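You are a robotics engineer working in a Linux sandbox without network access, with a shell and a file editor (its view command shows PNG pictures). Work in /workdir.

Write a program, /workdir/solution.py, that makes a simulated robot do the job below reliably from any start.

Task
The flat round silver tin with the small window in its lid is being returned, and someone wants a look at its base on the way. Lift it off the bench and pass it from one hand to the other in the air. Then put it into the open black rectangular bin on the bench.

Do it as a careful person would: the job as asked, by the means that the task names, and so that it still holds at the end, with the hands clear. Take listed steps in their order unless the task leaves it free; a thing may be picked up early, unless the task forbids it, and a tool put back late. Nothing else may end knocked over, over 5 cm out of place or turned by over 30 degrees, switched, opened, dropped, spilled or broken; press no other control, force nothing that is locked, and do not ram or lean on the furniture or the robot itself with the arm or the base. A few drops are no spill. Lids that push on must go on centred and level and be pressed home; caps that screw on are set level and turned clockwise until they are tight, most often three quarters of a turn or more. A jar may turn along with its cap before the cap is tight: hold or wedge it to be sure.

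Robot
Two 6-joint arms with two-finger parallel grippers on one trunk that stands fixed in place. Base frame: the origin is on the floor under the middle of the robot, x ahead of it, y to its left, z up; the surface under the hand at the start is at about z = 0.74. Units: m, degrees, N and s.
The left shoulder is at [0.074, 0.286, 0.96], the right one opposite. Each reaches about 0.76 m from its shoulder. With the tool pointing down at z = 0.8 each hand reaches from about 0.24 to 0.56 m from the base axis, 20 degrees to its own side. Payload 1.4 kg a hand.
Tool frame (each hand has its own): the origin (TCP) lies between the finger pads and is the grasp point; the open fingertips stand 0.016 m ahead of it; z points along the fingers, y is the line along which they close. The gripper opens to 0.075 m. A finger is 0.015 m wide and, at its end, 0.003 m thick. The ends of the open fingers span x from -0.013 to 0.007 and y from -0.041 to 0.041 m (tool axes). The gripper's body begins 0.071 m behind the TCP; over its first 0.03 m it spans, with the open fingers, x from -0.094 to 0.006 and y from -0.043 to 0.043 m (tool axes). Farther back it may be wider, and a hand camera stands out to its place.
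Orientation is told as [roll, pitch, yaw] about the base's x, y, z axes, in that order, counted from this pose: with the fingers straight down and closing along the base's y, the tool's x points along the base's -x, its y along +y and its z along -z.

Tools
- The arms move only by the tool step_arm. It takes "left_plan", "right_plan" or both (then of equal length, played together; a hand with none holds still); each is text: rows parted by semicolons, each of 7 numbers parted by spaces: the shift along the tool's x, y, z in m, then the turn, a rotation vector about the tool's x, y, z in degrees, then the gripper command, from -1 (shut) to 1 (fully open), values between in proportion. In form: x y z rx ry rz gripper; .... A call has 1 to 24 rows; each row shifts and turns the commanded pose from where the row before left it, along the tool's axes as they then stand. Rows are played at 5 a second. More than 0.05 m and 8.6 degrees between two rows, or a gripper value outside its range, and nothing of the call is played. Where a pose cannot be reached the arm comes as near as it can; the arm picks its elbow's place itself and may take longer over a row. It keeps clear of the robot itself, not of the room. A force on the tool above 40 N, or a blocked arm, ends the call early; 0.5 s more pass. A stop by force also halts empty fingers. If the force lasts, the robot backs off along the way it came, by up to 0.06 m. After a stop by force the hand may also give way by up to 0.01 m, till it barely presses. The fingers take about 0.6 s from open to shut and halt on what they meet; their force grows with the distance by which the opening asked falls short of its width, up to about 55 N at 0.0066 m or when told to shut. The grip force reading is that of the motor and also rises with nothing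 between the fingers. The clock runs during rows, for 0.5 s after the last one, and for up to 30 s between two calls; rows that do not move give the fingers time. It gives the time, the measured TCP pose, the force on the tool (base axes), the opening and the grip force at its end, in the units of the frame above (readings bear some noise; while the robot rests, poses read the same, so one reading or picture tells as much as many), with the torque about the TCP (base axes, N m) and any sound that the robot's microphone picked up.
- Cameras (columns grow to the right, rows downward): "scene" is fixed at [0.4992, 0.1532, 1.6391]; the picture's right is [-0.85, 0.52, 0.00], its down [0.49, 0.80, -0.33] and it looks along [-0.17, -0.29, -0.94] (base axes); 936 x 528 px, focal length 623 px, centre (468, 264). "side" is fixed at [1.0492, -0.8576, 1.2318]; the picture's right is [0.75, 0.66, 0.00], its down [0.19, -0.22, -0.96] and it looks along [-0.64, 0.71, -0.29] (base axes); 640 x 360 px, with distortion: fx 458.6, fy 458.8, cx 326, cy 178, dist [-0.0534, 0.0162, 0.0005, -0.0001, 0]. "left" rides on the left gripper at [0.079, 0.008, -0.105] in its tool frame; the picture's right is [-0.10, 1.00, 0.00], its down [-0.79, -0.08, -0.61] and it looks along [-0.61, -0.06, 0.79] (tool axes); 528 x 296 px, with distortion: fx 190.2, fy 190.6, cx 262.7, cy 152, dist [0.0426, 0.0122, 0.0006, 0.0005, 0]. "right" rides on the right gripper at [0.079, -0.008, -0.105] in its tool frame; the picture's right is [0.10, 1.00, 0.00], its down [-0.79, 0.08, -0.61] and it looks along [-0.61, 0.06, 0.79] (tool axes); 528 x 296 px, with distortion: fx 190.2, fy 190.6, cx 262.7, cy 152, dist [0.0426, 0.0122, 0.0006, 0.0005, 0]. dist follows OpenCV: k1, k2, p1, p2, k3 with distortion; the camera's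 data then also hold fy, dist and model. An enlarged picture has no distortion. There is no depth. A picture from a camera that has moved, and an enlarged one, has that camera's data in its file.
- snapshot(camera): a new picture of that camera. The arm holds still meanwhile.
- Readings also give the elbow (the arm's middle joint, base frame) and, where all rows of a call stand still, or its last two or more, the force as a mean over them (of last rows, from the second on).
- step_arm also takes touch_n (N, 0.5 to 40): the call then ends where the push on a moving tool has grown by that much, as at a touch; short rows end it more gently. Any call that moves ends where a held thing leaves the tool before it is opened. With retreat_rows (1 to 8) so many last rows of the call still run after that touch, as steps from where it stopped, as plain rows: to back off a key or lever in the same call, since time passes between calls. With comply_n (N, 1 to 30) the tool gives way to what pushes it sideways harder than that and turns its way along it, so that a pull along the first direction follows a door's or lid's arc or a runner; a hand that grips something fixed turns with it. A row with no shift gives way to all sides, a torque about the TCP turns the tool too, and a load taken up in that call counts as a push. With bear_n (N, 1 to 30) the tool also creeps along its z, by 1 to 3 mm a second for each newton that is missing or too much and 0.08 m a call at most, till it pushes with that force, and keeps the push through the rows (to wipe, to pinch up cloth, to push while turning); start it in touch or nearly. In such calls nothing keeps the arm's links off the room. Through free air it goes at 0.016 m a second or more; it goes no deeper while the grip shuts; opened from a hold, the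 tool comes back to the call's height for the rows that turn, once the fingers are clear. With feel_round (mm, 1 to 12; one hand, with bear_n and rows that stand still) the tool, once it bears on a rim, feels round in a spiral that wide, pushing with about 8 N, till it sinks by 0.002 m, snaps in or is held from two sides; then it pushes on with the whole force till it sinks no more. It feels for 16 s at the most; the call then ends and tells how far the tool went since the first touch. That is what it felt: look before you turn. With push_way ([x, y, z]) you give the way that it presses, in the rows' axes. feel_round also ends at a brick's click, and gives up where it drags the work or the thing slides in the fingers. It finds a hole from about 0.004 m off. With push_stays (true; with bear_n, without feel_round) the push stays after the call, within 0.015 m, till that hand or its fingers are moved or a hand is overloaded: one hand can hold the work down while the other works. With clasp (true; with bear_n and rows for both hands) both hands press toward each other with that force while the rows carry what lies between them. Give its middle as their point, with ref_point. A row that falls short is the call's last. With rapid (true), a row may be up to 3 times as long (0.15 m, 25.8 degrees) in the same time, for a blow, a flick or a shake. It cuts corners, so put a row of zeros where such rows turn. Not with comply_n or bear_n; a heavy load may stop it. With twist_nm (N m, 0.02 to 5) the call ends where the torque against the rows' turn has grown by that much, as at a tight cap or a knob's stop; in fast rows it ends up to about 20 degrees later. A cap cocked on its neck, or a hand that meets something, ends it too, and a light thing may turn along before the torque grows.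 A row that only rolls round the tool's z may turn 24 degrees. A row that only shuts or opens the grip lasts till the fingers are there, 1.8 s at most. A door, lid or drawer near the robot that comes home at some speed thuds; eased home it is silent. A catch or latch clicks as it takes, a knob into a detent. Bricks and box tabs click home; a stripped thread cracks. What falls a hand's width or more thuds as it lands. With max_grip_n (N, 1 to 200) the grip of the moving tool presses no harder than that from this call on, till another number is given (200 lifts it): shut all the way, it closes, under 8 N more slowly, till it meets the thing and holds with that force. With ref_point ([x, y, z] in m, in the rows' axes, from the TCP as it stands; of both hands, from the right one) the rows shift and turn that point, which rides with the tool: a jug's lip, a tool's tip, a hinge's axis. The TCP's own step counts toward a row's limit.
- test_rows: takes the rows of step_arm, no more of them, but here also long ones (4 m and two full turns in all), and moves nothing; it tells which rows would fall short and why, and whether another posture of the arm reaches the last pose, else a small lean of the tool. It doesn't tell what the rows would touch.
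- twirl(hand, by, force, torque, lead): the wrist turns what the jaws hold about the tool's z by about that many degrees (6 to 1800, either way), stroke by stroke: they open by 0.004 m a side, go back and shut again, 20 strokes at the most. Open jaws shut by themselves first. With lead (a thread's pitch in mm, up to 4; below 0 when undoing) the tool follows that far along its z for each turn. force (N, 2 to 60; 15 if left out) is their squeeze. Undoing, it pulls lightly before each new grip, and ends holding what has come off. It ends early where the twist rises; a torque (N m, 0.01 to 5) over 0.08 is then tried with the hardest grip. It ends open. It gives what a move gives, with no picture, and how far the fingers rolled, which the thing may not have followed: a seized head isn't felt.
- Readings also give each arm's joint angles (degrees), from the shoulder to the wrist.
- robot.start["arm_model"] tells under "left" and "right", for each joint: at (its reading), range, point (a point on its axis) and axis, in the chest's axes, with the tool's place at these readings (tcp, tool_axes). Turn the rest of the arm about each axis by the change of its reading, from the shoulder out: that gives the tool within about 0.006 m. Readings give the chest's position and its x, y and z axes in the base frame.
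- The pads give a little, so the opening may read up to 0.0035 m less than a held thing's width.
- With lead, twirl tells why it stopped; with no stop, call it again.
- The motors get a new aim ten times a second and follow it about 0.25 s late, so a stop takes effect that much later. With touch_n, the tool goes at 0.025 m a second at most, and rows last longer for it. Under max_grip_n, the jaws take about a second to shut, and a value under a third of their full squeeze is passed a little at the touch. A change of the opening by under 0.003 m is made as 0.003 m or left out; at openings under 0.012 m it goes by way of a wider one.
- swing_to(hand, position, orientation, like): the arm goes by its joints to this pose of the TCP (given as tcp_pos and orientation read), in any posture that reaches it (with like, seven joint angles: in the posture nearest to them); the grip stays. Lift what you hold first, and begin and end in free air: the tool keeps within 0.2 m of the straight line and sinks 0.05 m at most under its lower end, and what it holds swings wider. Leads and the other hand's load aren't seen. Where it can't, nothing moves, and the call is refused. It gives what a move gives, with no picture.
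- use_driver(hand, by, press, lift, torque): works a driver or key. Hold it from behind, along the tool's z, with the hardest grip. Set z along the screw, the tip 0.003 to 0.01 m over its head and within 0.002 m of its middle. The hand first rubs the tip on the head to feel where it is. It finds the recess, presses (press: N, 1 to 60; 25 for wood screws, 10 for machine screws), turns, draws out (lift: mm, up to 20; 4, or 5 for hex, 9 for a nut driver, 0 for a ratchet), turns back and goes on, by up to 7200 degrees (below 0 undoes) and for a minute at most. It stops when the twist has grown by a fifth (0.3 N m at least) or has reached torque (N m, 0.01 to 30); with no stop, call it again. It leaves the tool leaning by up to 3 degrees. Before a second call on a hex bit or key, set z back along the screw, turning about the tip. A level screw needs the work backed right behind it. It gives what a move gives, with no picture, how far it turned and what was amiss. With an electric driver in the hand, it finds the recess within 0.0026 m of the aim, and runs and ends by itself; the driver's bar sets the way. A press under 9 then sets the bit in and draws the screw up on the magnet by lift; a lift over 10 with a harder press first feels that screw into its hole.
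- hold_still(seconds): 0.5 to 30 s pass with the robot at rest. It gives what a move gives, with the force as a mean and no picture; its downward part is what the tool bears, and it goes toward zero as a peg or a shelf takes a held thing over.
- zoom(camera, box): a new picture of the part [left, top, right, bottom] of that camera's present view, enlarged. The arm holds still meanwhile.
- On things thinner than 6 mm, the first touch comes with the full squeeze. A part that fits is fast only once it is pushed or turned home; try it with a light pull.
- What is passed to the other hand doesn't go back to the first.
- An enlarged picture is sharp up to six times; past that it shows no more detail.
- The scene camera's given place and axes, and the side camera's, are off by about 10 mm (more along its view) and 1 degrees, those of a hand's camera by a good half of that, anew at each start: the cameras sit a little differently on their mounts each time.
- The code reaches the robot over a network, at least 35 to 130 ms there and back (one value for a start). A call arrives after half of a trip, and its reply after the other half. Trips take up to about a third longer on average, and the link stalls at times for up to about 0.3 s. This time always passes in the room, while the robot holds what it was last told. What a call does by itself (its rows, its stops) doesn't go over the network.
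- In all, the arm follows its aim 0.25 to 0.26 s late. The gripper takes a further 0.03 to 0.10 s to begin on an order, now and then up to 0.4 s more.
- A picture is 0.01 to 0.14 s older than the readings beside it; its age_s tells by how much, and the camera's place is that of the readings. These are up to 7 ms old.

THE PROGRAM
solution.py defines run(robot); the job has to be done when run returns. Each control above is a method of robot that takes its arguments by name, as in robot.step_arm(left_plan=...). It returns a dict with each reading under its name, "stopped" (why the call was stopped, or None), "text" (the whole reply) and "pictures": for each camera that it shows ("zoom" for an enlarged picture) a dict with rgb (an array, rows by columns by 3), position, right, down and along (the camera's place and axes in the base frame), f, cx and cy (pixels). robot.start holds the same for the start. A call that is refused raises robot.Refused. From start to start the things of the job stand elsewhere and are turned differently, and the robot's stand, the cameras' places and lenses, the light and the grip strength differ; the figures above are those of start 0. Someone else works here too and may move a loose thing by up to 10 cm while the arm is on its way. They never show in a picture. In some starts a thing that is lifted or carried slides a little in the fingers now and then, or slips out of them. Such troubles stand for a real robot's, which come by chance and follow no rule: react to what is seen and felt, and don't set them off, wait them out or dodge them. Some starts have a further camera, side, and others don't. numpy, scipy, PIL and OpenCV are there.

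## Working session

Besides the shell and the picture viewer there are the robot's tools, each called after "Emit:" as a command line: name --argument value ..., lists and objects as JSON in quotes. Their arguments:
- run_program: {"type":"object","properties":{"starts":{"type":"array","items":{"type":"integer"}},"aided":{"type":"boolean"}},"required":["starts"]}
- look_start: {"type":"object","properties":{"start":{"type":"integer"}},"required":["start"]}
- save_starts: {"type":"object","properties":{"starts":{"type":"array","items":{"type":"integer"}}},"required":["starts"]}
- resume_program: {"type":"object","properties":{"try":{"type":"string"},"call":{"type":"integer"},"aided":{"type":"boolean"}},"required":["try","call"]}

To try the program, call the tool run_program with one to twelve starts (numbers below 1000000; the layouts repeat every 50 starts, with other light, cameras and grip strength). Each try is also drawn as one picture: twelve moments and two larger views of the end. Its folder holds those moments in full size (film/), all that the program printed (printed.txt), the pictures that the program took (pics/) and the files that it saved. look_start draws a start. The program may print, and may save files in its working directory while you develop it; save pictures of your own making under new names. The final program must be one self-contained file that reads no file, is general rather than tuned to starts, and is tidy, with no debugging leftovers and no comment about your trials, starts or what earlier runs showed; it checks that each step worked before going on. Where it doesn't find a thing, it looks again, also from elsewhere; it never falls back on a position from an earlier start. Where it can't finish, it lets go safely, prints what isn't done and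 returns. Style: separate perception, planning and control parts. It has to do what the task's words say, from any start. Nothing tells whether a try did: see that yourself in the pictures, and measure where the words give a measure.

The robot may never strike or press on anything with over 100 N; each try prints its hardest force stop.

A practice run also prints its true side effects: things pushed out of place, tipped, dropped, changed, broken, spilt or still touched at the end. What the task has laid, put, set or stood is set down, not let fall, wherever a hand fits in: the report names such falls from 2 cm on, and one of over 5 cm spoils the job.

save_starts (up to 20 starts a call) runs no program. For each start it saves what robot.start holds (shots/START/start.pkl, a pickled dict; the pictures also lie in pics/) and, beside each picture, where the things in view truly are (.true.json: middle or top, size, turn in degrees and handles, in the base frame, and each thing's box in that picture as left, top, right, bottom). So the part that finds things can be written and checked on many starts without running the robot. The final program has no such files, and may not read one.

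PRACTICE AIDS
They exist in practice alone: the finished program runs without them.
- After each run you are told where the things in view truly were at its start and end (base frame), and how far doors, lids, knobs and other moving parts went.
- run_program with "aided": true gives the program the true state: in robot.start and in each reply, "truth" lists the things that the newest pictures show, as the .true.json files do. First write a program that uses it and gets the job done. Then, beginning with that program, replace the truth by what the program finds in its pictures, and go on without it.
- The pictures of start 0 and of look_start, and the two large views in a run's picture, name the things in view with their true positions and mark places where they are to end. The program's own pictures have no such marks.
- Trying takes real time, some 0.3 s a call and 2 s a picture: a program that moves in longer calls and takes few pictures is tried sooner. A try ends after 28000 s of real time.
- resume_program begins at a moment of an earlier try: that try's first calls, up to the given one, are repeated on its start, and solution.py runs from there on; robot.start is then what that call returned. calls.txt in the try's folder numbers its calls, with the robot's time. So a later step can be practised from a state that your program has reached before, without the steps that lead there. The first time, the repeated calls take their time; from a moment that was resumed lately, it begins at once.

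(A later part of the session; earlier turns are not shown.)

```bash
cd /workdir && cat src/c_planning.py src/d_control.py
```

```text
# ======================================================================================
# Planning
# ======================================================================================

class Kinematics:
    """One arm: a turning base, three pitch joints in one plane, a sideways wrist and a roll.

    `skew` turns the tool's axes as the motors tell them into the axes that it truly has.
    """

    MOVING = [0, 1, 3, 4, 5, 6]

    def __init__(self, start, side):
        model = start["arm_model"][side]
        chest = Pose(np.array(start["chest position"]), np.array(start["chest axes"]).T)
        self.flip = np.diag([1.0, 1.0 if side == "right" else -1.0, 1.0])
        self.skew = np.eye(3)
        self.home = np.array(model["at"])[self.MOVING]
        self.limits = np.array(model["range"])[self.MOVING]
        self.pivots = chest.outward(np.array(model["point"])[self.MOVING])
        self.axes = unit(np.array(model["axis"])[self.MOVING] @ chest.axes.T)
        tool_axes = Rotation.from_matrix(np.array(model["tool_axes"]).T).as_matrix()
        self.tool = chest * Pose(np.array(model["tcp"]), tool_axes)
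        wrist = self.pivots[5] + self.axes[5] * ((self.pivots[4] - self.pivots[5]) @ self.axes[5])
        self.wrist_in_tool = self.tool.inward(wrist)
        self.base = self.pivots[0] * [1, 1, 0]
        self.shoulder = np.array([np.linalg.norm((self.pivots[1] - self.base)[:2]), self.pivots[1][2]])
        self.links = np.linalg.norm(np.diff([*self.pivots[1:4], wrist], axis=0), axis=1)
        self.signs = np.sign([self.axes[0] @ UP, 1, 1, 1,
                              np.cross(self.axes[4], self.tool.axes[:, 2]) @ self.axes[1],
                              self.axes[5] @ self.tool.axes[:, 2]])
        self.zero = self.home - self.signs * self._angles(self.tool.at, self.tool.axes)[0]

    def own(self, pose):
        """This arm's counterpart of a pose that is given for the right arm."""
        return Pose(self.flip @ pose.at, self.flip @ pose.axes @ self.flip)

    def _angles(self, at, axes):
        """Geometric joint angles for tool poses, and the reach that is left over."""
        upper, fore, last = self.links
        axes = axes @ self.skew.T
        wrist = at + axes @ self.wrist_in_tool - self.base
        outward = unit(wrist * [1, 1, 0])
        across = np.cross(UP, outward)
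        x, z = axes[..., 0], axes[..., 2]
        pitch = np.arctan2((z * outward).sum(-1), z[..., 2])
        pitch = np.where(pitch < -np.pi / 4, pitch + 2 * np.pi, pitch)
        out = (wrist * outward).sum(-1) - last * np.sin(pitch) - self.shoulder[0]
        rise = wrist[..., 2] - last * np.cos(pitch) - self.shoulder[1]
        span = np.hypot(out, rise)
        elbow = np.arccos(np.clip((span ** 2 - upper ** 2 - fore ** 2) / (2 * upper * fore), -1, 1))
        shoulder = np.arctan2(out, rise) - np.arctan2(fore * np.sin(elbow), upper + fore * np.cos(elbow))
        unrolled = np.cos(pitch)[..., None] * outward - np.sin(pitch)[..., None] * UP
        angles = [np.arctan2(outward[..., 1], outward[..., 0]), shoulder, elbow, pitch - shoulder - elbow,
                  np.arcsin(np.clip((z * across).sum(-1), -1, 1)),
                  np.arctan2((x * np.cross(z, unrolled)).sum(-1), (x * unrolled).sum(-1))]
        return np.degrees(np.stack(angles, axis=-1)), upper + fore - span

    def joints(self, pose):
        return self.zero + self.signs * self._angles(pose.at, pose.axes)[0]

    def slack(self, at, axes):
        """How far tool poses lie inside the arm's range, in metres; a joint's degree counts 3 mm."""
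        angles, reach = self._angles(at, axes)
        joints = self.zero + self.signs * angles
        inside = np.minimum(joints - self.limits[:, 0], self.limits[:, 1] - joints).min(axis=-1)
        return np.minimum(reach, 0.003 * (inside - 1))

    def least_slack(self, poses):
        return self.slack(np.array([pose.at for pose in poses]), np.array([pose.axes for pose in poses])).min()

    def pose(self, joints):
        pose = self.tool.turned(self.skew)
        for pivot, axis, change in reversed(list(zip(self.pivots, self.axes, joints - self.home))):
            rotation = turn_by(axis * change)
            pose = Pose(pivot - rotation @ pivot, rotation) * pose
        return pose


# ---- Shapes ---------------------------------------------------------------------------

# Slices of a finger, in mm: z, how far its wedge reaches along -x, and its thickness.
FINGER_SLICES = [(16, -6, 3), (6, -14, 5), (-4, -23, 7), (-14, -32, 10), (-24, -41, 14),
                 (-34, -51, 19), (-44, -64, 24), (-54, -93, 28), (-63, -93, 28)]
LOWEST_FINGER_CORNER = np.array([0.0065, 0.0, 0.016])


def hand_points(opening):
    """Points on the surface of a hand, with its wrist and camera, in the tool frame."""
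    half = 500 * opening
    points = [(x, side * y, z) for z, far, thick in FINGER_SLICES for side in (1, -1)
              for y in (half, half + thick) for x in np.linspace(far, 7, int((7 - far) / 12) + 2)]
    points += [(x, y, z) for z in (-63, -73, -83) for x in np.linspace(-94, 7, 9) for y in np.linspace(-43, 43, 7)
               if x in (-94, 7) or abs(y) == 43]
    points += [(30 * x - 44, 30 * y, z) for x, y, _ in spokes(10) for z in range(-95, -190, -15)]
    points += [(-94, y, -104) for y in (-18, 0, 18)]
    points += [(x, 0, -113) for x in range(-8, 80, 12)]
    points += [(88 + x, y, z - 115) for x, z in ((14, 2), (2, -14), (-14, -2), (-2, 14)) for y in (-19, 0, 19)]
    return np.array(points) / 1000


OPEN_HAND = hand_points(FULL_OPENING)


def beyond_walls(points):
    """How far points in the bin's frame lie outside the middle of its walls, seen from above."""
    beyond = np.abs(points[..., :2]) - (BIN_HALF - BIN_WALL / 2)
    return np.linalg.norm(np.maximum(beyond, 0), axis=-1) + np.minimum(beyond.max(axis=-1), 0)


def wall_distance(points):
    """Distance from points in the bin's frame to its walls."""
    return np.hypot(beyond_walls(points), np.maximum(points[..., 2] - BIN_HEIGHT, 0)) - BIN_WALL / 2


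def lies_in(bin_pose, point):
    return bool(beyond_walls(bin_pose.inward(point)) < 0)


def rim_grip(tilt):
    """The tool in the tin's frame, gripping across it from above and leaning back by `tilt`."""
    axes = turn("y", -tilt) @ POINTING_DOWN
    lowest = (OPEN_HAND @ axes[2]).min()
    return Pose(np.array([-axes[0] @ LOWEST_FINGER_CORNER, 0.0, 0.005 - TIN_HEIGHT / 2 - lowest]), axes)


def face_grip(heading, hand_up):
    """The tool in the tin's frame, gripping lid and base; its y points up or down as `hand_up` is 1 or -1."""
    ahead = turn("z", heading)[:, 0]
    axes = np.stack([np.cross(hand_up * UP, ahead), hand_up * UP, ahead], axis=1)
    return Pose(axes @ [0.003, 0.0, -0.017], axes)


def shortfall(value, wanted):
    return np.maximum(wanted - value, 0)


def cheapest(options):
    return best_of([(-cost, choice) for cost, choice in options])


# ---- Picking up -----------------------------------------------------------------------

TRUNK_FRONT = 0.15
CAMERA_IN_TOOL = np.array([0.079, 0.0, -0.105])
# A steep hand leaves no room for the other one; a flat hand's camera keeps its fingers off the bench.
TILT_COSTS = np.array([(0, 25), (15, 6), (25, 1), (35, 0), (45, 1), (52.5, 4), (55, 7), (57.5, 13)]).T


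@dataclass
class Pick:
    """A way to take the tin off the bench: the heading of the approach and the hand's tilt."""

    heading: float
    tilt: float

    def grip(self, tin_at):
        return upright(*tin_at, self.heading) * rim_grip(self.tilt)

    def hover(self, tin_at):
        """Just short of the grip, with the fingers above the lid and the camera high enough to see it."""
        grip = self.grip(tin_at)
        rise = max(0.028, tin_at[2] + 0.072 - grip.outward(CAMERA_IN_TOOL)[2])
        return grip.shifted(turn("z", self.heading) @ [-0.032, 0.0, rise])

    def overlook(self, tin_at):
        """Above all that stands near, with the tin and its surroundings in the camera's sight."""
        tilt = min(self.tilt, 40)
        axes = turn("yz", [-tilt, self.heading]) @ POINTING_DOWN
        camera = tin_at + 0.26 * turn("yz", [-tilt - 17, self.heading]) @ UP
        return Pose(camera - axes @ CAMERA_IN_TOOL, axes)


def plan_pick(arm, tin_at, bin_pose, clutter, rough=False):
    """The reachable pick that keeps clear of the bin, the clutter and the robot, or None.

    Where the places are only `rough`, a pick that just fails is good enough to go and look.
    """
    doubt = 0.04 if rough else 0.0
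    radial = bearing(tin_at - arm.base)
    near = cKDTree(clutter) if len(clutter) else None
    options = []
    for swing, tilt in grid(np.arange(-80, 81, 10), np.arange(0, 57.6, 2.5)):
        pick = Pick(radial + swing, tilt)
        grip, hover, overlook = pick.grip(tin_at), pick.hover(tin_at), pick.overlook(tin_at)
        stations = [grip, grip.toward(hover, 0.5), hover, hover.toward(overlook, 0.4), overlook]
        slack = arm.least_slack(stations)
        if slack < -0.004 - doubt or arm.least_slack([overlook]) < -doubt / 4:
            continue
        points = np.vstack([station.outward(OPEN_HAND) for station in stations])
        room = min(points[:, 0].min() - TRUNK_FRONT, wall_distance(bin_pose.inward(points)).min())
        if room < 0.002 - doubt:
            continue
        leeway = 1.0 if near is None else near.query(points[points[:, 2] < tin_at[2] + 0.04])[0].min()
        cost = (np.interp(tilt, *TILT_COSTS) + 0.04 * abs(swing) + 400 * shortfall(slack, 0.015)
                + 300 * shortfall(room, 0.03) + 2000 * shortfall(room, 0.012)
                + 200 * shortfall(leeway, 0.025) + 1000 * shortfall(leeway, 0.012))
        options.append((cost, pick))
    return cheapest(options)


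# ---- Showing and passing; poses are given for the right arm, or with it as the giver ---

REST = Pose(np.array([0.33, -0.33, 0.98]), turn("y", -15) @ POINTING_DOWN)
LOOKOUTS = [REST, Pose(np.array([0.42, -0.14, 0.98]), REST.axes)]
SHOWING_PLACE = np.array([0.50, -0.18, 0.97])
RECEIVING_GRIP = face_grip(195, -1)
IN_LINE = 0.09


def plan_showing(arm, held):
    """A tool pose that turns the held tin's base out to the room."""
    options = []
    for heading, spin in grid(np.arange(-30, 31, 15), np.arange(60, 301, 15)):
        tool = arm.own(Pose(SHOWING_PLACE, turn("zyz", [spin, -90, heading]))) * held.inverse()
        options.append((1000 * shortfall(arm.least_slack([tool]), 0.045) + 0.2 * abs(heading) + 0.02 * spin, tool))
    return cheapest(options)


@dataclass
class Receiving:
    """The taking hand's way to a tin that the other hand holds by its rim."""

    tin: Pose
    in_tin: Pose

    def grip(self, short=0.0):
        grip = self.tin * self.in_tin
        return grip.shifted(-short * grip.axes[:, 2])

    def overlook(self):
        """From above and well back, where the camera sees the lid."""
        lid_side = np.sign(self.in_tin.axes[2, 1])
        raised = self.grip().turned(turn("x", 25 * lid_side))
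        return raised.shifted(raised.axes @ [0.0, 0.055 * lid_side, -0.145])


def plan_passing(giver, taker, held, bin_pose):
    """Where to pass the tin: in easy reach of both arms and, if that can be, not over the bin."""
    options = []
    for x, y, yaw in grid([0.38, 0.42, 0.46], [-0.17, -0.13, -0.09, -0.05], [60, 70, 80, 90]):
        way = Receiving(giver.own(Pose(np.array([x, y, 0.93]), turn("yz", [-20, yaw]))), giver.own(RECEIVING_GRIP))
        slack = min(giver.least_slack([way.tin * held.inverse()]),
                    taker.least_slack([way.overlook(), way.grip(IN_LINE), way.grip()]))
        aside = beyond_walls(bin_pose.inward(way.tin.at))
        options.append((300 * shortfall(slack, 0.045) + 40 * shortfall(aside, 0.07) + 0.01 * abs(yaw - 80) - y, way))
    return cheapest(options)


# ---- Laying down ----------------------------------------------------------------------

LOOKING_DISTANCE = 0.17
RIM_DISTANCE = 0.09
BIN_SPOTS = grid(np.arange(-0.04, 0.041, 0.005), np.arange(-0.072, 0.073, 0.008), [BIN_FLOOR])


@dataclass
class Placing:
    """A way to set the tin down: the tool in the bin's frame at the touch, and its way in and out."""

    tool: Pose
    way_out: np.ndarray
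    opening: float
    room: float

    def station(self, bin_pose, distance):
        return bin_pose * self.tool.shifted(distance * self.way_out)


def resting_height(slant):
    """Height of the tin's middle when it stands on its edge, `slant` degrees from lying flat."""
    return TIN_RADIUS * np.sin(np.radians(slant)) + TIN_HEIGHT / 2 * np.cos(np.radians(slant))


def plan_placing(arm, bin_pose, spots, held, grip_width, present):
    """The reachable way to one of the `spots` (in the bin's frame) that is clear of the walls, or None.

    It leaves the tin as flat as it can, and of like ways it takes the one nearest to the `present`
    tool pose. The hand stays on the robot's side of the bin's far edge, where tall things may stand.
    """
    opening = min(grip_width + 0.03, FULL_OPENING)
    body = np.vstack([hand_points(opening), tin_hull(held)])
    radial = bearing(bin_pose.at - arm.base)
    far_edge = bin_pose.outward(BIN_CORNERS)[:, 0].max()
    options = []
    for swing, tilt, roll in grid(np.arange(-70, 71, 10), np.arange(0, 56, 5), [-90, 0, 90]):
        world_axes = turn("z", radial + swing) @ turn("y", -tilt) @ POINTING_DOWN @ turn("z", roll)
        slant = angle_between(world_axes @ held.axes[:, 2], UP)
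        if slant > 62:
            continue
        axes = bin_pose.axes.T @ world_axes
        way_out = unit(UP - axes[:, 2])
        ats = spots + resting_height(slant) * UP - axes @ held.at
        slack = np.min([arm.slack(bin_pose.outward(ats + distance * way_out),
                                  np.broadcast_to(world_axes, (len(ats), 3, 3)))
                        for distance in (0, RIM_DISTANCE, LOOKING_DISTANCE)], axis=0)
        ats, slack = ats[slack > 0.002], slack[slack > 0.002]
        if len(ats) == 0:
            continue
        points = np.vstack([body @ axes.T + distance * way_out for distance in (0, 0.015, 0.03, 0.05)])
        room = wall_distance(ats[:, None] + points[points[:, 2] + ats[0, 2] < BIN_HEIGHT + 0.03]).min(axis=1)
        behind = far_edge - bin_pose.outward(ats + 0.05 * way_out)[:, 0] - (body @ world_axes.T)[:, 0].max()
        costs = (0.06 * slant + 0.012 * abs(swing) + 0.005 * present.gap_to(Pose(present.at, world_axes))[1]
                 + 300 * shortfall(slack, 0.018) + 150 * shortfall(room, 0.022) + 500 * shortfall(room, 0.012)
                 + 100 * shortfall(behind, 0.04) * (far_edge > 0.6))
        best = int(costs.argmin())
        options.append((costs[best], Placing(Pose(ats[best], axes), way_out, opening, float(room[best]))))
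    return cheapest(options)


# ======================================================================================
# Control
# ======================================================================================

ROWS_PER_CALL = 24
ROW_SHIFT = 0.04
ROW_TURN = 7.5
WRIST_PLAY = 3.0
GRIP_FORCE = 35
CLEAR_HEIGHT = BENCH_Z + 0.15


class Setback(Exception):
    """A step did not work out, but may on another attempt."""


class Impasse(Exception):
    """The job can't be finished."""


def evenly_along(path, pace):
    """Poses along `path` (a function of 0 to 1) that lie one row apart at this share of full speed."""
    shares = np.linspace(0, 1, 25)
    poses = [path(share) for share in shares]
    gaps = np.array([a.gap_to(b) for a, b in zip(poses, poses[1:])])
    rows = np.r_[0, np.cumsum((gaps / [ROW_SHIFT, ROW_TURN]).max(axis=1) / pace + 1e-9)]
    marks = np.linspace(0, rows[-1], int(rows[-1]) + 2)
    return [path(share) for share in np.interp(marks, rows, shares)]


class Hand:
    """One arm with its gripper and camera. `held` is the tin's pose in the tool frame, or None."""

    def __init__(self, robot, side):
        self.robot, self.side = robot, side
        self.arm = Kinematics(robot.start, side)
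        self.asked_opening = FULL_OPENING
        self.held = None
        self.held_width = 0.0
        self._take_readings(robot.start)
        picture = robot.start["pictures"][side]
        self.told_mount = self.reading.inverse() * camera_pose(picture)
        self.mount = find_mount(picture, self.told_mount, self.opening)

    @property
    def pose(self):
        return self.reading.turned(self.arm.skew)

    def _take_readings(self, reply):
        self.reading = Pose(np.array(reply[f"{self.side}_tcp_pos"]),
                            turn("xyz", reply[f"{self.side}_orientation"]) @ POINTING_DOWN)
        self.opening = reply[f"{self.side}_grip_width"]
        if self.held is not None and self.opening < 0.6 * self.held_width:
            self.held = None
            raise Setback(f"the tin slipped out of the {self.side} hand")

    def _play(self, poses, **limits):
        """Lead the tool from the first of these poses through the others."""
        poses = [pose.turned(self.arm.skew.T) for pose in poses]
        grip = 2 * self.asked_opening / FULL_OPENING - 1
        rows = [" ".join(f"{value:.5f}" for value in (*step.at, *turn_vector(step.axes), grip))
                for step in (a.inverse() * b for a, b in zip(poses, poses[1:]))]
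        for first in range(0, len(rows), ROWS_PER_CALL):
            plan = "; ".join(rows[first:first + ROWS_PER_CALL])
            reply = self.robot.step_arm(**{f"{self.side}_plan": plan}, **limits)
            self._take_readings(reply)
            if reply["stopped"]:
                self.wait(1.5)
                raise Setback(f"the {self.side} arm {reply['stopped']}")

    def wait(self, seconds):
        self._take_readings(self.robot.hold_still(seconds=seconds))

    def slide(self, goal, pace=1.0):
        """Move in a straight line."""
        start = self.pose
        self._play(evenly_along(lambda share: start.toward(goal, share), pace))

    def settle(self, goal, within, pace=1.0, tries=3):
        """Slide to `goal`, and make up for what the soft joints fall short unless something is in the way.

        Small turns are left out: the wrist would stick while the elbow moves. Tells how far the
        command has got ahead of the tool.
        """
        distance, angle = self.pose.gap_to(goal)
        overreach = np.zeros(3)
        for _ in range(tries):
            if distance < within and angle < WRIST_PLAY:
                break
            self.slide(goal if angle > WRIST_PLAY else Pose(goal.at, self.pose.axes), pace)
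            distance, angle = self.pose.gap_to(goal)
            overreach += goal.at - self.pose.at
            if distance > 0.035:
                break
        if distance > within + 0.01 or angle > 10:
            raise Setback(f"the {self.side} hand can't get to where it is needed")
        return overreach

    def travel(self, goal, within=0.02):
        """Move through free air with all joints turning evenly, which keeps them in range."""
        distance, angle = self.pose.gap_to(goal)
        if distance > within or angle > 5:
            start, end = self.arm.joints(self.pose), self.arm.joints(goal)
            self._play(evenly_along(lambda share: self.arm.pose(start + share * (end - start)), 1.0))
        distance, angle = self.pose.gap_to(goal)
        if distance > within or angle > 5:
            self.settle(goal, within)

    def rise(self, pace=1.0):
        """Go straight up till the hand is clear of what stands on the bench."""
        missing = CLEAR_HEIGHT - self.pose.at[2]
        if missing > 0.02:
            self.slide(self.pose.shifted(missing * UP), pace)

    def park(self):
        self.rise()
        if self.held is None:
            self.asked_opening = FULL_OPENING
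        self.travel(self.arm.own(REST), 0.03)

    def open(self, opening=FULL_OPENING):
        """Open the fingers, and make sure that they have."""
        self.held, self.asked_opening = None, opening
        for _ in range(3):
            self._play([self.pose] * 2)
            if self.opening > opening - 0.004:
                return
        raise Setback(f"the {self.side} hand doesn't open")

    def grasp(self, held, width):
        """Shut the fingers on the tin, which should then be this wide and sit about as in `held`."""
        self.asked_opening = 0.0
        self._play([self.pose] * 2, max_grip_n=GRIP_FORCE)
        self.wait(0.5)
        if not -0.0055 < self.opening - width < 0.003:
            self.open()
            raise Setback(f"the {self.side} hand missed the tin")
        self.held, self.held_width = Pose(held.at * [1, 0, 1], held.axes), self.opening

    def look(self):
        """A picture from the hand's camera; it also tells anew how a held tin sits."""
        picture = self.robot.snapshot(camera=self.side)["pictures"][self.side]
        self.reading = camera_pose(picture) * self.told_mount.inverse()
        view = View(picture, self.pose * self.mount)
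        note("look", hand=self)
        view.hide_gripper(self.pose, self.opening)
        if self.held is not None:
            self.held = find_held_tin(view, self.pose, self.held) or self.held
            view.hide(tin_hull(self.pose * self.held))
        return view

    def level_by(self, seen):
        """Learn the tool's skew from a thing that truly stands level; tell where that thing then is."""
        in_tool = self.pose.inverse() * seen
        self.arm.skew = self.reading.axes.T @ turn_between(seen.axes[:, 2], UP) @ self.pose.axes
        return self.pose * in_tool
```

```bash
cd /workdir && cat src/e_job.py src/z_dev.py; cat dv.sh; cat t33.py t36.py fault_left.py
```

```text
# ======================================================================================
# The job
# ======================================================================================

ATTEMPTS = 10
# A hand camera that is some degrees off its reading sees the bench this much higher or lower.
SEEMING_HEIGHTS = (-0.03, -0.015, 0.0, 0.015, 0.03)


class Job:
    """The steps in their order. After a setback it goes on from wherever the tin then is."""

    def __init__(self, robot):
        self.robot = robot
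        self.hands = [Hand(robot, side) for side in ("right", "left")]
        self.bin = None
        self.free_spots = []
        self.dead_ends = []
        self.lid_up = True
        self.lifted = self.shown = self.placed = False
        self.taker = None

    @property
    def holder(self):
        return next((hand for hand in self.hands if hand.held is not None), None)

    def do(self):
        for _ in range(ATTEMPTS):
            try:
                self.carry_on()
                print("Done: the tin was passed from hand to hand and lies in the bin.")
                return
            except (Setback, self.robot.Refused) as setback:
                note("SETBACK", why=setback)
                print(f"Setback: {setback}.")
            except Impasse as impasse:
                print(f"Can't go on: {impasse}.")
                break
        self.give_up()

    def carry_on(self):
        if self.holder is None:
            tin_at = self.survey()
            self.placed = self.taker is not None and lies_in(self.bin, tin_at)
            if not self.placed:
                self.pick_up(tin_at)
        if not self.placed:
            if not self.shown:
                self.show_base()
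            if self.taker is None:
                self.pass_over()
            self.put_in_bin()
        self.park()

    def park(self):
        for hand in self.hands:
            hand.park()

    # ---- Looking --------------------------------------------------------------------

    def views(self):
        """Pictures of the bench from one place after another, each with how far it may be out of level."""
        self.park()
        for camera in ("scene", "side"):
            if camera in self.robot.start["pictures"]:
                picture = self.robot.snapshot(camera=camera)["pictures"][camera]
                yield View(picture, camera_pose(picture)), FIXED_CAMERA_SLANT
        for hand in self.hands:
            for lookout in LOOKOUTS:
                hand.travel(hand.arm.own(lookout))
                yield hand.look(), HAND_CAMERA_SLANT
            hand.park()

    def spot_tin(self, view, places, slant):
        """The tin lying flat near one of these places, or None. Once handled, it may lie on its lid."""
        for lid_up in (True, False) if self.lifted else (True,):
            tin = find_tin(view, places, slant, lid_up)
            if tin:
                self.lid_up = lid_up
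                return tin
        return None

    def survey(self):
        """Find the bin and, unless a hand holds it, the tin; tell roughly where the tin lies."""
        places = bench_places(0.005, TIN_HEIGHT / 2)
        for dead_end in self.dead_ends:
            places = places[np.linalg.norm(places - dead_end, axis=1) > 0.06]
        bin_pose = tin_at = None
        for view, slant in self.views():
            seen = bin_pose is None and find_bin(view, view.near(bench_places(0.01, 0.0)), slant)
            if seen:
                self.bin = bin_pose = upright(*on_bench(view, seen.at, 0.0), bearing(seen.axes[:, 0]))
            if self.holder is None and tin_at is None:
                seen = self.spot_tin(view, view.near(places), slant)
                tin_at = on_bench(view, seen.at, TIN_HEIGHT / 2) if seen else None
            note("survey", bin=bin_pose, tin=tin_at, lid_up=self.lid_up)
            if bin_pose and (self.holder or tin_at is not None):
                return tin_at
        raise Impasse("no tin is to be seen lying within reach" if bin_pose else "the bin is nowhere to be seen")

    def dead_end(self, place, why):
        """A setback after which the tin is no longer sought at this place."""
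        self.dead_ends.append(place)
        return Setback(why)

    # ---- Picking up -----------------------------------------------------------------

    def choose_hand(self, tin_at):
        """A hand that reaches the tin, with its way to it. Once passed, the tin stays with the taker."""
        def detour(hand):
            return np.linalg.norm(tin_at - hand.arm.base) - np.linalg.norm(self.bin.at - hand.arm.base)

        for hand in [self.taker] if self.taker else sorted(self.hands, key=detour):
            pick = plan_pick(hand.arm, tin_at, self.bin, [], rough=True)
            if pick:
                return hand, pick
        raise self.dead_end(tin_at, "what looks like the tin lies out of reach")

    def size_up(self, hand, pick, rough):
        """From the overlook, or else from beside it, tell where the tin truly lies and how to take it."""
        for aside in ([0.0, 0.0, 0.0], [-0.02, 0.05, 0.03], [-0.02, -0.05, 0.03]):
            hand.travel(pick.overlook(rough).shifted(turn("z", pick.heading) @ aside))
            view = hand.look()
            seen = self.spot_tin(view, places_near(rough, 0.13, 0.005, SEEMING_HEIGHTS), HAND_CAMERA_SLANT)
            if seen:
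                break
        else:
            raise self.dead_end(rough, "the tin is not where it was seen")
        clutter = seen.inward(find_clutter(view, seen))
        tin = hand.level_by(seen)
        if np.linalg.norm(tin.at - rough) < 0.05:
            self.bin = self.bin.shifted(tin.at - rough)
        pick = plan_pick(hand.arm, tin.at, self.bin, tin.outward(clutter))
        note("size up", hand=hand, tin=tin, bin=self.bin, clutter=len(clutter), pick=pick, lid_up=self.lid_up)
        if pick is None:
            raise Setback("there is no way to the tin")
        return tin.at, pick

    def line_up(self, hand, pick, tin_at):
        """Hover before the tin till two looks agree on where it lies; tell where that is."""
        for glance in range(4):
            hand.settle(pick.hover(tin_at), 0.003, 0.7)
            seen = find_tin(hand.look(), places_near(tin_at, 0.02, 0.004), HAND_CAMERA_SLANT, self.lid_up)
            if seen is None or np.linalg.norm(seen.at - tin_at) > 0.02:
                break
            before, tin_at = tin_at, hand.level_by(seen).at
            note("line up", hand=hand, tin=tin_at)
            if glance > 0 and np.linalg.norm(tin_at - before) < 0.003:
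                return tin_at
            hand.wait(0.5)
        raise Setback("the tin has moved")

    def pick_up(self, rough):
        hand, pick = self.choose_hand(rough)
        for other in self.hands:
            if other is not hand:
                other.park()
        tin_at, pick = self.size_up(hand, pick, rough)
        hand.travel(pick.overlook(tin_at))
        tin_at = self.line_up(hand, pick, tin_at)
        hand.settle(pick.grip(tin_at), 0.003, 0.25)
        hand.grasp(hand.pose.inverse() * upright(*tin_at, pick.heading), 2 * TIN_RADIUS)
        self.lifted = True
        self.free_spots = [tin_at * [1, 1, 0] + UP * BENCH_Z]
        hand.slide(hand.pose.shifted(0.04 * UP), 0.5)
        hand.slide(pick.overlook(tin_at), 0.7)
        hand.look()

    # ---- Showing and passing --------------------------------------------------------

    def show_base(self):
        hand = self.holder
        hand.rise()
        if self.lid_up:
            hand.travel(plan_showing(hand.arm, hand.held))
        hand.wait(2.0)
        self.shown = True

    def receive(self, giver, taker, way):
        """Bring the taking hand to the tin, looking again on the way, and shut it there."""
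        taker.travel(way.overlook())
        seen = find_offered_tin(taker.look(), way.tin, giver.held, 0.04)
        if seen:
            # From afar, the taker's skew spoils its view along the lid as much as the readings are off.
            way.tin = Pose(way.tin.outward(way.tin.inward(seen.at) * [0.5, 0.5, 1.0]), way.tin.axes)
        taker.slide(way.grip(IN_LINE))
        try:
            for short, reach, pace in ((0.045, 0.03, 0.4), (0.015, 0.02, 0.4), (0.003, 0.015, 0.25)):
                taker.settle(way.grip(short), 0.006, pace)
                way.tin = find_offered_tin(taker.look(), way.tin, giver.held, reach) or way.tin
            taker.settle(way.grip(), 0.003, 0.25)
            taker.grasp(Pose(taker.pose.inward(way.tin.at), way.in_tin.axes.T), TIN_HEIGHT)
        except Setback:
            taker.open()
            taker.slide(way.grip(IN_LINE), 0.5)
            raise

    def pass_over(self):
        giver = self.holder
        taker = next(hand for hand in self.hands if hand is not giver)
        taker.park()
        giver.wait(0.5)
        way = plan_passing(giver.arm, taker.arm, giver.held, self.bin)
        giver.travel(way.tin * giver.held.inverse())
        giver.look()
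        giver.wait(0.5)
        way.tin = giver.pose * giver.held
        note("passing", tin=way.tin)
        self.free_spots.append(way.tin.at * [1, 1, 0] + UP * BENCH_Z)
        self.receive(giver, taker, way)
        self.taker = taker
        away = (giver.pose * giver.held).axes @ [-0.06, 0.0, 0.04]
        giver.open()
        giver.slide(giver.pose.shifted(away), 0.5)
        giver.park()
        taker.wait(0.5)
        taker.look()

    # ---- Putting down ---------------------------------------------------------------

    def plan_way_down(self, hand, spots):
        placing = plan_placing(hand.arm, self.bin, spots, hand.held, hand.opening, hand.pose)
        if placing is None:
            raise Setback("there is no way to set the tin down")
        note("placing", room=placing.room, tool=self.bin * placing.tool, held=hand.held)
        return placing

    def spot_bin(self, view):
        """The bin in a hand camera's view: about where it was last seen, else farther off, else None."""
        yaw = bearing(self.bin.axes[:, 0])
        for reach, yaws in ((0.05, np.arange(-8, 9, 4)), (0.13, np.arange(-45, 46, 7.5))):
            seen = find_bin(view, places_near(self.bin.at, reach, 0.01), HAND_CAMERA_SLANT, yaw + yaws)
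            if seen:
                return seen
        return None

    def follow_bin(self, hand):
        """Blend what the hand now sees of the bin into what is known; tell whether the bin has stayed."""
        seen = self.spot_bin(hand.look())
        if seen is None:
            self.survey()
            raise Setback("the bin was not where it had been seen")
        note("seen bin", seen=seen)
        seen = hand.level_by(seen)
        stayed = self.bin.gap_to(seen)[0] < 0.028
        self.bin = self.bin.toward(seen, 0.4) if stayed else seen
        note("follow bin", hand=hand, seen=seen, bin=self.bin)
        return stayed

    def set_down(self, hand, placing):
        """From just over the rim, lower the tin till it stands, let it go and draw the hand out."""
        hand.settle(placing.station(self.bin, RIM_DISTANCE), 0.003, 0.7)
        hand.settle(placing.station(self.bin, 0.03), 0.004, 0.35, tries=2)
        overreach = hand.settle(placing.station(self.bin, 0).shifted(-0.004 * UP), 0.007, 0.15, tries=2)
        note("down", gap=hand.pose.at - placing.station(self.bin, 0).at, overreach=overreach)
        hand.slide(hand.pose.shifted(-0.6 * overreach), 0.5)
        hand.open(placing.opening)
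        hand.slide(placing.station(self.bin, 0.05), 0.2)
        hand.slide(placing.station(self.bin, LOOKING_DISTANCE), 0.6)

    def put_in_bin(self):
        hand = self.holder
        hand.rise()
        hand.travel(self.plan_way_down(hand, BIN_SPOTS).station(self.bin, LOOKING_DISTANCE))
        self.follow_bin(hand)
        placing = self.plan_way_down(hand, BIN_SPOTS)
        hand.travel(placing.station(self.bin, LOOKING_DISTANCE))
        for distance in (RIM_DISTANCE + 0.03, RIM_DISTANCE):
            hand.settle(placing.station(self.bin, distance), 0.005, 0.7)
            if not self.follow_bin(hand):
                raise Setback("the bin has moved")
        self.set_down(hand, placing)
        view = hand.look()
        bin_pose = self.spot_bin(view)
        tin = bin_pose and self.spot_tin(view, bin_pose.outward(BIN_SPOTS + UP * TIN_HEIGHT / 2), HAND_CAMERA_SLANT)
        note("check", tin=tin)
        if tin is None or not lies_in(bin_pose, tin.at):
            raise Setback("the tin is not yet seen in the bin")
        self.placed = True

    def give_up(self):
        """Lay a held tin on a free part of the bench, draw the hands back and tell what is left."""
        try:
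            self.park()
            hand = self.holder
            if hand:
                placing = self.plan_way_down(hand, self.bin.inward(self.free_spots))
                hand.travel(placing.station(self.bin, LOOKING_DISTANCE))
                self.set_down(hand, placing)
                hand.park()
        except (Setback, self.robot.Refused) as setback:
            print(f"While drawing back: {setback}.")
        steps = {"lifting the tin": self.lifted, "showing its base": self.shown,
                 "passing it to the other hand": self.taker is not None,
                 "putting it in the bin": self.placed, "letting it go": self.holder is None}
        print("Not done:", ", ".join(step for step, done in steps.items() if not done) or "drawing the hands back")


def run(robot):
    Job(robot).do()


# ---- development only ----
import pickle as _pickle, time as _time, traceback as _tb
np.set_printoptions(precision=1, suppress=True, linewidth=200)
_LOG = []
_TRUTH = {}

def _fmt(v):
    if isinstance(v, Pose):
        return "(%s z%s yaw %.0f)" % (v.at * 1000, v.axes[:, 2] * 57.3, bearing(v.axes[:, 0]))
    if isinstance(v, Sighting):
        return "%s sight %.2f fit %.2f" % (_fmt(v.pose), v.in_sight, v.fitting)
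    if isinstance(v, Hand):
        return "%s skew %s" % (_fmt(v.pose), turn_vector(v.arm.skew))
    if isinstance(v, np.ndarray):
        return str(v * 1000)
    if isinstance(v, float):
        return "%.4f" % v
    return str(v)

_TEXT, _NOTES = [], []
def _say(*a): _TEXT.append(" ".join(str(x) for x in a))
def _plain(v):
    if isinstance(v, Pose): return (v.at, v.axes)
    if isinstance(v, Sighting): return (v.pose.at, v.pose.axes, v.in_sight, v.fitting)
    if isinstance(v, Hand): return dict(side=v.side, reading=_plain(v.reading), skew=v.arm.skew, mount=_plain(v.mount), opening=v.opening, held=_plain(v.held))
    if isinstance(v, (np.ndarray, float, int, str, bool, type(None))): return v
    return str(v)

def note(what, **values):
    _NOTES.append((len(_LOG) - 1, what, {k: _plain(v) for k, v in values.items()}))
    if what != "look" and not what.endswith("?"): _say("##", what, " ".join("%s=%s" % (k, _fmt(v)) for k, v in values.items()))

class _Proxy:
    def __init__(self, robot):
        self._robot, self.start, self.Refused = robot, robot.start, robot.Refused
        _LOG.append(("start", {}, robot.start))
    def __getattr__(self, name):
        def call(**kw):
            reply = getattr(self._robot, name)(**kw)
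            _LOG.append((name, kw, reply))
            n = len(_LOG) - 1
            if name in ("step_arm", "hold_still"):
                side = "left" if "left_plan" in kw else "right"
                odd = {k: v for k, v in reply.items() if not k.startswith(("left_", "right_", "chest", "left joints", "right joints")) and k not in ("text", "t", "pictures", "truth") and v}
                _say("%3d t%5.1f %s %s rows %d %s at %s F %s w %.1f/%.1f q %s %s" % (n, reply["t"], name[:4], side[0], kw.get(side + "_plan", "").count(";") + 1,
                      {k: v for k, v in kw.items() if "plan" not in k} or "", np.array(reply[side + "_tcp_pos"]) * 1000, reply[side + "_wrist_force"],
                      reply["left_grip_width"] * 1000, reply["right_grip_width"] * 1000, np.round(reply[side + "_joint angles"]).astype(int)[[0, 1, 3, 4, 5, 6]], odd or ""))
            else:
                t = [x for x in reply.get("truth", []) if x["name"] in ("desiccant tin", "returns bin")] if isinstance(reply.get("truth"), list) else []
                _say("%3d %s %s" % (n, name, kw), " ".join("%s %s yaw %s tilt %s" % (x["name"][-3:], x["centre"], x["yaw"], x["tilt"]) for x in t))
            return reply
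        return call

_run = run
def run(robot):
    try:
        _run(_Proxy(robot))
    except Exception:
        print(_tb.format_exc())
    open("dev.txt", "w").write("\n".join(_TEXT) + "\n")
    _pickle.dump(_NOTES, open("notes.pkl", "wb"))
    _pickle.dump(_LOG, open("log.pkl", "wb"))
#!/bin/bash
# dv.sh run from-pattern count
sed -n "/$2/,\$p" runs/$1/dev.txt | grep -v "seen bin\|## survey" | sed 's/{.camera.: //; s/ bin \[.*//; s/  */ /g; s/ was=.*tin=/ tin=/; s/ expected=.*//' | cut -c1-${4:-140} | head -$3
from passset import *
cases=get('007','008','009','010'); print(len(cases))
ims=[]
for c in cases[::2][:12]:
    v,t,h,pic=c['views'][int(sys.argv[1])]; q=Pose(c['true'],c['exp0'].axes); g=q*c['gheld'].inverse()
    f=np.vstack([FINGER_BACK,FINGER_FRONT])+ALONG_Y*0.033
    print(c['run'],bearing(q.inward(v.pose.at)),c['gheld'].at*1e3)
    ims.append(label(draw(pic,v,[(q.outward(body_outline(q.inward(v.pose.at)).points),(0,255,0)),(g.outward(f),(0,0,255)),(g.outward(f*[1,-1,1]),(255,0,0))],2.2,(v.pixels(c['true'][None])[0],72)),c['run'][4:]))
sheet(ims,4)
import lib
from lib import *
np.set_printoptions(precision=0)
N=[]
lib.note=lambda w,**k: N.append((w,k))
ims=[]
for a in sys.argv[1:]:
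    run,k=a.split(':'); k=int(k); log,notes=load_run(run)
    x=[x for kk,w,x in notes if kk==k and w=='held'][0]; v,tool,h,pic=hand_view(run,k); held=P(x['held']); N.clear()
    g=find_held_tin(v,tool,held.shifted(np.array([.003,0,-.004])))
    print(a,held.at*1e3,[(tool.inward(y['fit'].pose.at)*1e3,round(y['fit'].fitting,2),round(y['score'],2)) for w,y in N if w=='body?'])
    p,q=tool*held,tool*g
    ims.append(label(draw(pic,v,[(p.outward(body_outline(p.inward(v.pose.at)).points),(0,255,0)),(q.outward(body_outline(q.inward(v.pose.at)).points),(0,0,255))],2.6,(v.pixels(p.at[None])[0],80)),a))
sheet(ims,2)

_choose=Job.choose_hand
def choose_hand(self, tin_at):
    left=self.hands[1]
    pick = None if self.taker else plan_pick(left.arm, tin_at, self.bin, [], rough=True)
    return (left, pick) if pick else _choose(self, tin_at)
Job.choose_hand=choose_hand
_pass=Job.pass_over
def pass_over(self):
    _pass(self)
    a=(self.bin.at[0]*7000)%6.28
    self.bin=self.bin.nudged(np.array([0.07*np.cos(a),0.07*np.sin(a),0,0,0,15]))
Job.pass_over=pass_over
```

```bash
cd /workdir && cat lib.py passset.py t34.py && ./dv.sh 015_start47 "passing" 40 170
```

```text
import glob,pickle,sys,time
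exec(''.join(open(f).read() for f in sorted(glob.glob('/workdir/src/[a-d]_*.py'))))
def note(*a,**k): pass
from kin import load,ori2R
np.set_printoptions(precision=1,suppress=True,linewidth=200)
_cache={}
def load_run(run):
    if run not in _cache:
        if len(_cache)>3: _cache.clear()
        _cache[run]=(pickle.load(open(f'/workdir/runs/{run}/log.pkl','rb')),pickle.load(open(f'/workdir/runs/{run}/notes.pkl','rb')))
    return _cache[run]
def P(t): return None if t is None else Pose(t[0],t[1])
def truth(reply,name):
    for x in reply.get('truth') or []:
        if x['name']==name: return x
def hand_view(run,n,skew=True):
    log,notes=load_run(run)
    h=[v['hand'] for k,w,v in notes if k==n and w=='look'][0]
    tool=P(h['reading']).turned(h['skew'] if skew else np.eye(3)); pic=list(log[n][2]['pictures'].values())[0]
    v=View(pic,tool*P(h['mount'])); v.hide_gripper(tool,h['opening'])
    return v,tool,h,pic
def draw(pic,view,items,scale=1,box=None):
    im=cv2.resize(pic['rgb'][...,::-1],None,fx=scale,fy=scale,interpolation=cv2.INTER_CUBIC).copy()
    for pts,col in items:
        for u in view.pixels(pts): cv2.circle(im,(int((u[0]+.5)*scale),int((u[1]+.5)*scale)),1,col,-1)
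    if box is not None:
        c,r=box; im=cv2.getRectSubPix(im,(int(2*r*scale),int(2*r*scale)),(float(c[0]*scale),float(c[1]*scale)))
    return im
def sheet(ims,cols,out='/workdir/viz/m.png'):
    while len(ims)%cols: ims.append(np.zeros_like(ims[0]))
    cv2.imwrite(out,np.vstack([np.hstack(ims[i:i+cols]) for i in range(0,len(ims),cols)]))
def label(im,t): cv2.putText(im,str(t),(4,14),0,0.45,(0,255,255),1); return im
import lib
from lib import *
import os
np.set_printoptions(precision=0)
def get(*pref):
    cases=[]
    for run in sorted(os.listdir('runs')):
        if not run.startswith(pref): continue
        log,notes=load_run(run)
        R=[(k,x) for k,w,x in notes if w=='raised']
        if len(R)<3: continue
        taker=log[R[0][0]][1]['camera']
        H=[(k,x) for k,w,x in notes if w=='held' and log[k][1]['camera']==taker and k>R[2][0]]
        G=[(k,x) for k,w,x in notes if w=='held' and log[k][1]['camera']!=taker and k<R[0][0]]
        if len(H)<2 or H[1][1]['held'] is None: continue
        v,tool,h,pic=hand_view(run,H[0][0]); held=P(H[1][1]['held'])
        if run=='010_start15': held=Pose(np.array([.013,0,.021]),held.axes)
        gheld=P(G[-1][1]['held']) or P(hand_view(run,G[-1][0])[2]['held'])
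        cases.append(dict(run=run,true=tool.outward(held.at),tool=tool,held=held,looks=[R[0][0],R[1][0],R[2][0],H[0][0]],exp0=P(R[0][1]['expected']),exp=P(R[1][1]['expected']),gheld=gheld,was=P(h['held']),
            views=[hand_view(run,k) for k in (R[0][0],R[1][0],R[2][0],H[0][0])]))
    return cases
from passset import *
cases=get('007','008','009','010'); print(len(cases))
N=[]
lib.note=lambda w,**k: N.append((w,k))
def ev(name,i,reach,noise,reps=2):
    rng=np.random.default_rng(0); E=[];S=[];t0=time.time();names=[]
    for c in cases:
        for r in range(reps):
            v=c['views'][i][0]; N.clear()
            e=Pose(c['true']+rng.normal(0,noise,3),c['exp0'].axes) if i else c['exp0']
            p=lib.find_offered_tin(v,e,c['gheld'],reach); S.append(max(x['score'] for w,x in N if w=='body?'))
            E.append((p.at-c['true'])@c['tool'].axes*1e3 if p else np.full(3,np.nan)); names.append(c['run'][-2:])
    E=np.array(E); n=np.nan_to_num(np.linalg.norm(E,axis=1),nan=99)
    print(name,i,'mean',np.round(np.nanmean(E,0),1).tolist(),'std',np.round(np.nanstd(E,0),1).tolist(),'worst',[(names[j],E[j]) for j in np.argsort(-n)[:3]],'low',np.sort(S)[:3]*100,'%.2fs'%((time.time()-t0)/len(E)),flush=True)
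if __name__=='__main__':
  for fe in (0.02,0.035):
    lib.FINGER_END=fe
    ev(fe,0,.04,0,1); ev(fe,1,.03,.007); ev(fe,2,.02,.005)
## passing tin=([459.7 50.9 939.9] z[-2.4 18.8 54.1] yaw -91)
 27 t 37.0 step r rows 9 at [ 416.3 -28.7 1084.5] F [-7.6, -2.3, -6.2] w 64.7/75.0 q [22 15 78 49 58 44] 
 28 snapshot 'right'} tin [0.454, 0.05, 0.945] yaw -141.0 tilt 19
## raised seen=([457.8 63.5 968.6] z[-9.6 15.1 54.4] yaw -90)
 29 t 39.2 step r rows 4 at [ 428.4 -29.9 1006.8] F [2.2, 1.2, 1.6] w 64.7/75.0 q [ 16 16 115 -11 37 57] 
 30 t 40.4 step r rows 3 at [433.4 2.2 982.9] F [-4.0, -2.3, 0.5] w 64.7/75.0 q [ 20 22 114 -18 40 61] 
 31 t 41.2 step r rows 1 at [440.6 6.4 990.3] F [-5.8, -2.1, 0.1] w 64.7/75.0 q [ 21 22 112 -17 40 61] 
 32 snapshot 'right'} tin [0.454, 0.05, 0.945] yaw -141.0 tilt 19
## raised seen=([443.1 53.1 964.2] z[-8.4 18.3 53.6] yaw -91)
 33 t 42.7 step r rows 2 at [433. 25.6 976.6] F [2.8, 0.4, 2.1] w 64.7/75.0 q [ 24 24 114 -24 42 59] 
 34 snapshot 'right'} tin [0.454, 0.05, 0.945] yaw -141.0 tilt 19
## raised seen=([440.1 51.6 965.3] z[-7.7 17.9 53.9] yaw -91)
 35 t 44.2 step r rows 2 at [431.2 33.8 969.1] F [-1.3, -0.9, 1.4] w 64.7/75.0 q [ 25 25 114 -26 43 59] 
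 36 snapshot 'right'} tin [0.454, 0.05, 0.945] yaw -141.0 tilt 19
## raised seen=([440.2 52.9 966. ] z[-8.1 15. 54.7] yaw -90)
 37 t 45.6 step r rows 2 at [434.8 38.6 969.1] F [-0.7, 0.5, 1.6] w 64.7/75.0 q [ 25 27 114 -32 42 63] 
 38 t 48.2 step r rows 1 {'max_grip_n': 35} at [433. 39.2 969.2] F [1.5, 0.2, 0.8] w 64.7/24.6 q [ 25 28 114 -33 42 64] 
 39 t 49.3 hold r rows 1 {'seconds': 0.5} at [433. 39.2 969.2] F [0.1, -0.3, 0.0] w 64.7/24.6 q [ 25 28 114 -33 42 64] 
 40 t 50.3 step l rows 1 at [460.5 56.1 941.8] F [-5.4, 0.3, -1.1] w 74.8/24.6 q [ 18 24 96 28 37 -57] 
 41 t 51.7 step l rows 4 at [460.4 125.5 952.6] F [-0.3, 0.4, -3.6] w 74.8/24.6 q [ 8 24 93 46 33 -72] 
 42 t 55.0 step l rows 14 at [334.6 329.9 983. ] F [-0.9, 0.4, -0.5] w 74.8/24.6 q [ -6 -3 106 62 89 -7] 
 43 t 56.1 hold r rows 1 {'seconds': 0.5} at [432.7 39.2 968.2] F [0.2, -0.5, 1.7] w 74.8/24.6 q [ 25 28 114 -33 42 64] 
 44 snapshot 'right'} tin [0.454, 0.05, 0.944] yaw -141.0 tilt 19
## held held=([-3. 0. 19.4] z[ 0. 57.3 -0. ] yaw 180) tin=([440.9 56.4 964.6] z[-8.3 15. 54.7] yaw -90)
## placing room=0.0092 tool=([350.3 155.9 783.2] z[ 35.8 25.5 -36.8] yaw 125) held=([-3. 0. 19.4] z[ 0. 57.3 -0. ] yaw 180)
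 45 t 60.2 step r rows 8 at [288.6 113.3 926.4] F [2.3, 2.5, 0.7] w 74.8/24.5 q [ 63 12 122 2 110 109] 
 46 snapshot 'right'} tin [0.314, 0.101, 0.889] yaw 166.0 tilt 47
## held held=([-1.4 -0. 15.4] z[ 0. 57.3 -0. ] yaw 180) tin=([298.5 117.9 915.9] z[31.1 23. 42.3] yaw -125)
## follow bin hand=([288.4 112.5 926.3] z[ 31.3 21. -43.1] yaw 126) skew [ 6.3 -0.7 -0.9] seen=([397.3 155. 750.6] z[-0. 0. 57.3] yaw 119) bin=([397.3 155. 750.6] z[-0. 0
## placing room=0.0020 tool=([422.9 198.2 792.6] z[ 39.2 25.9 -32.9] yaw 123) held=([-1.4 -0. 15.4] z[ 0. 57.3 -0. ] yaw 180)
 47 t 64.1 step r rows 3 at [354.5 153.6 948.3] F [-3.7, -4.0, 0.0] w 74.8/24.5 q [ 59 21 116 -17 111 104] 
 48 t 65.1 step r rows 2 at [377.3 166.7 898.7] F [-2.2, -3.0, 1.1] w 74.8/24.5 q [ 58 32 113 -24 110 103] 
 49 snapshot 'right'} tin [0.403, 0.162, 0.861] yaw 170.0 tilt 34
## held held=([-1.1 0. 15.1] z[ 0. 57.3 -0. ] yaw 180) tin=([387.8 171.9 889.7] z[27.8 18. 46.8] yaw -129)
## follow bin hand=([376.9 166. 898.5] z[ 38.5 27.6 -32.2] yaw 123) skew [5.3 1. 1.9] seen=([394.8 146.4 742.9] z[-0. 0. 57.3] yaw 119) bin=([396.3 151.6 747.5] z[-0. 0. 
 50 t 67.1 step r rows 2 at [386.9 174.8 870.8] F [-2.7, -4.2, 1.1] w 74.8/24.5 q [ 57 38 110 -26 111 100] 
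 51 snapshot 'right'} tin [0.412, 0.169, 0.833] yaw 170.0 tilt 35
## held held=([-1.4 0. 15.7] z[ 0. 57.3 -0. ] yaw 180) tin=([398. 179.8 861.6] z[27.3 18. 47.1] yaw -128)
 52 t 72.2 step r rows 15 at [ 332.1 -327.5 971.7] F [3.7, 0.3, 0.3] w 74.8/24.5 q [-10 -5 111 58 81 -10] 
 53 snapshot 'scene'} tin [0.336, -0.322, 0.949] yaw -171.0 tilt 84
```

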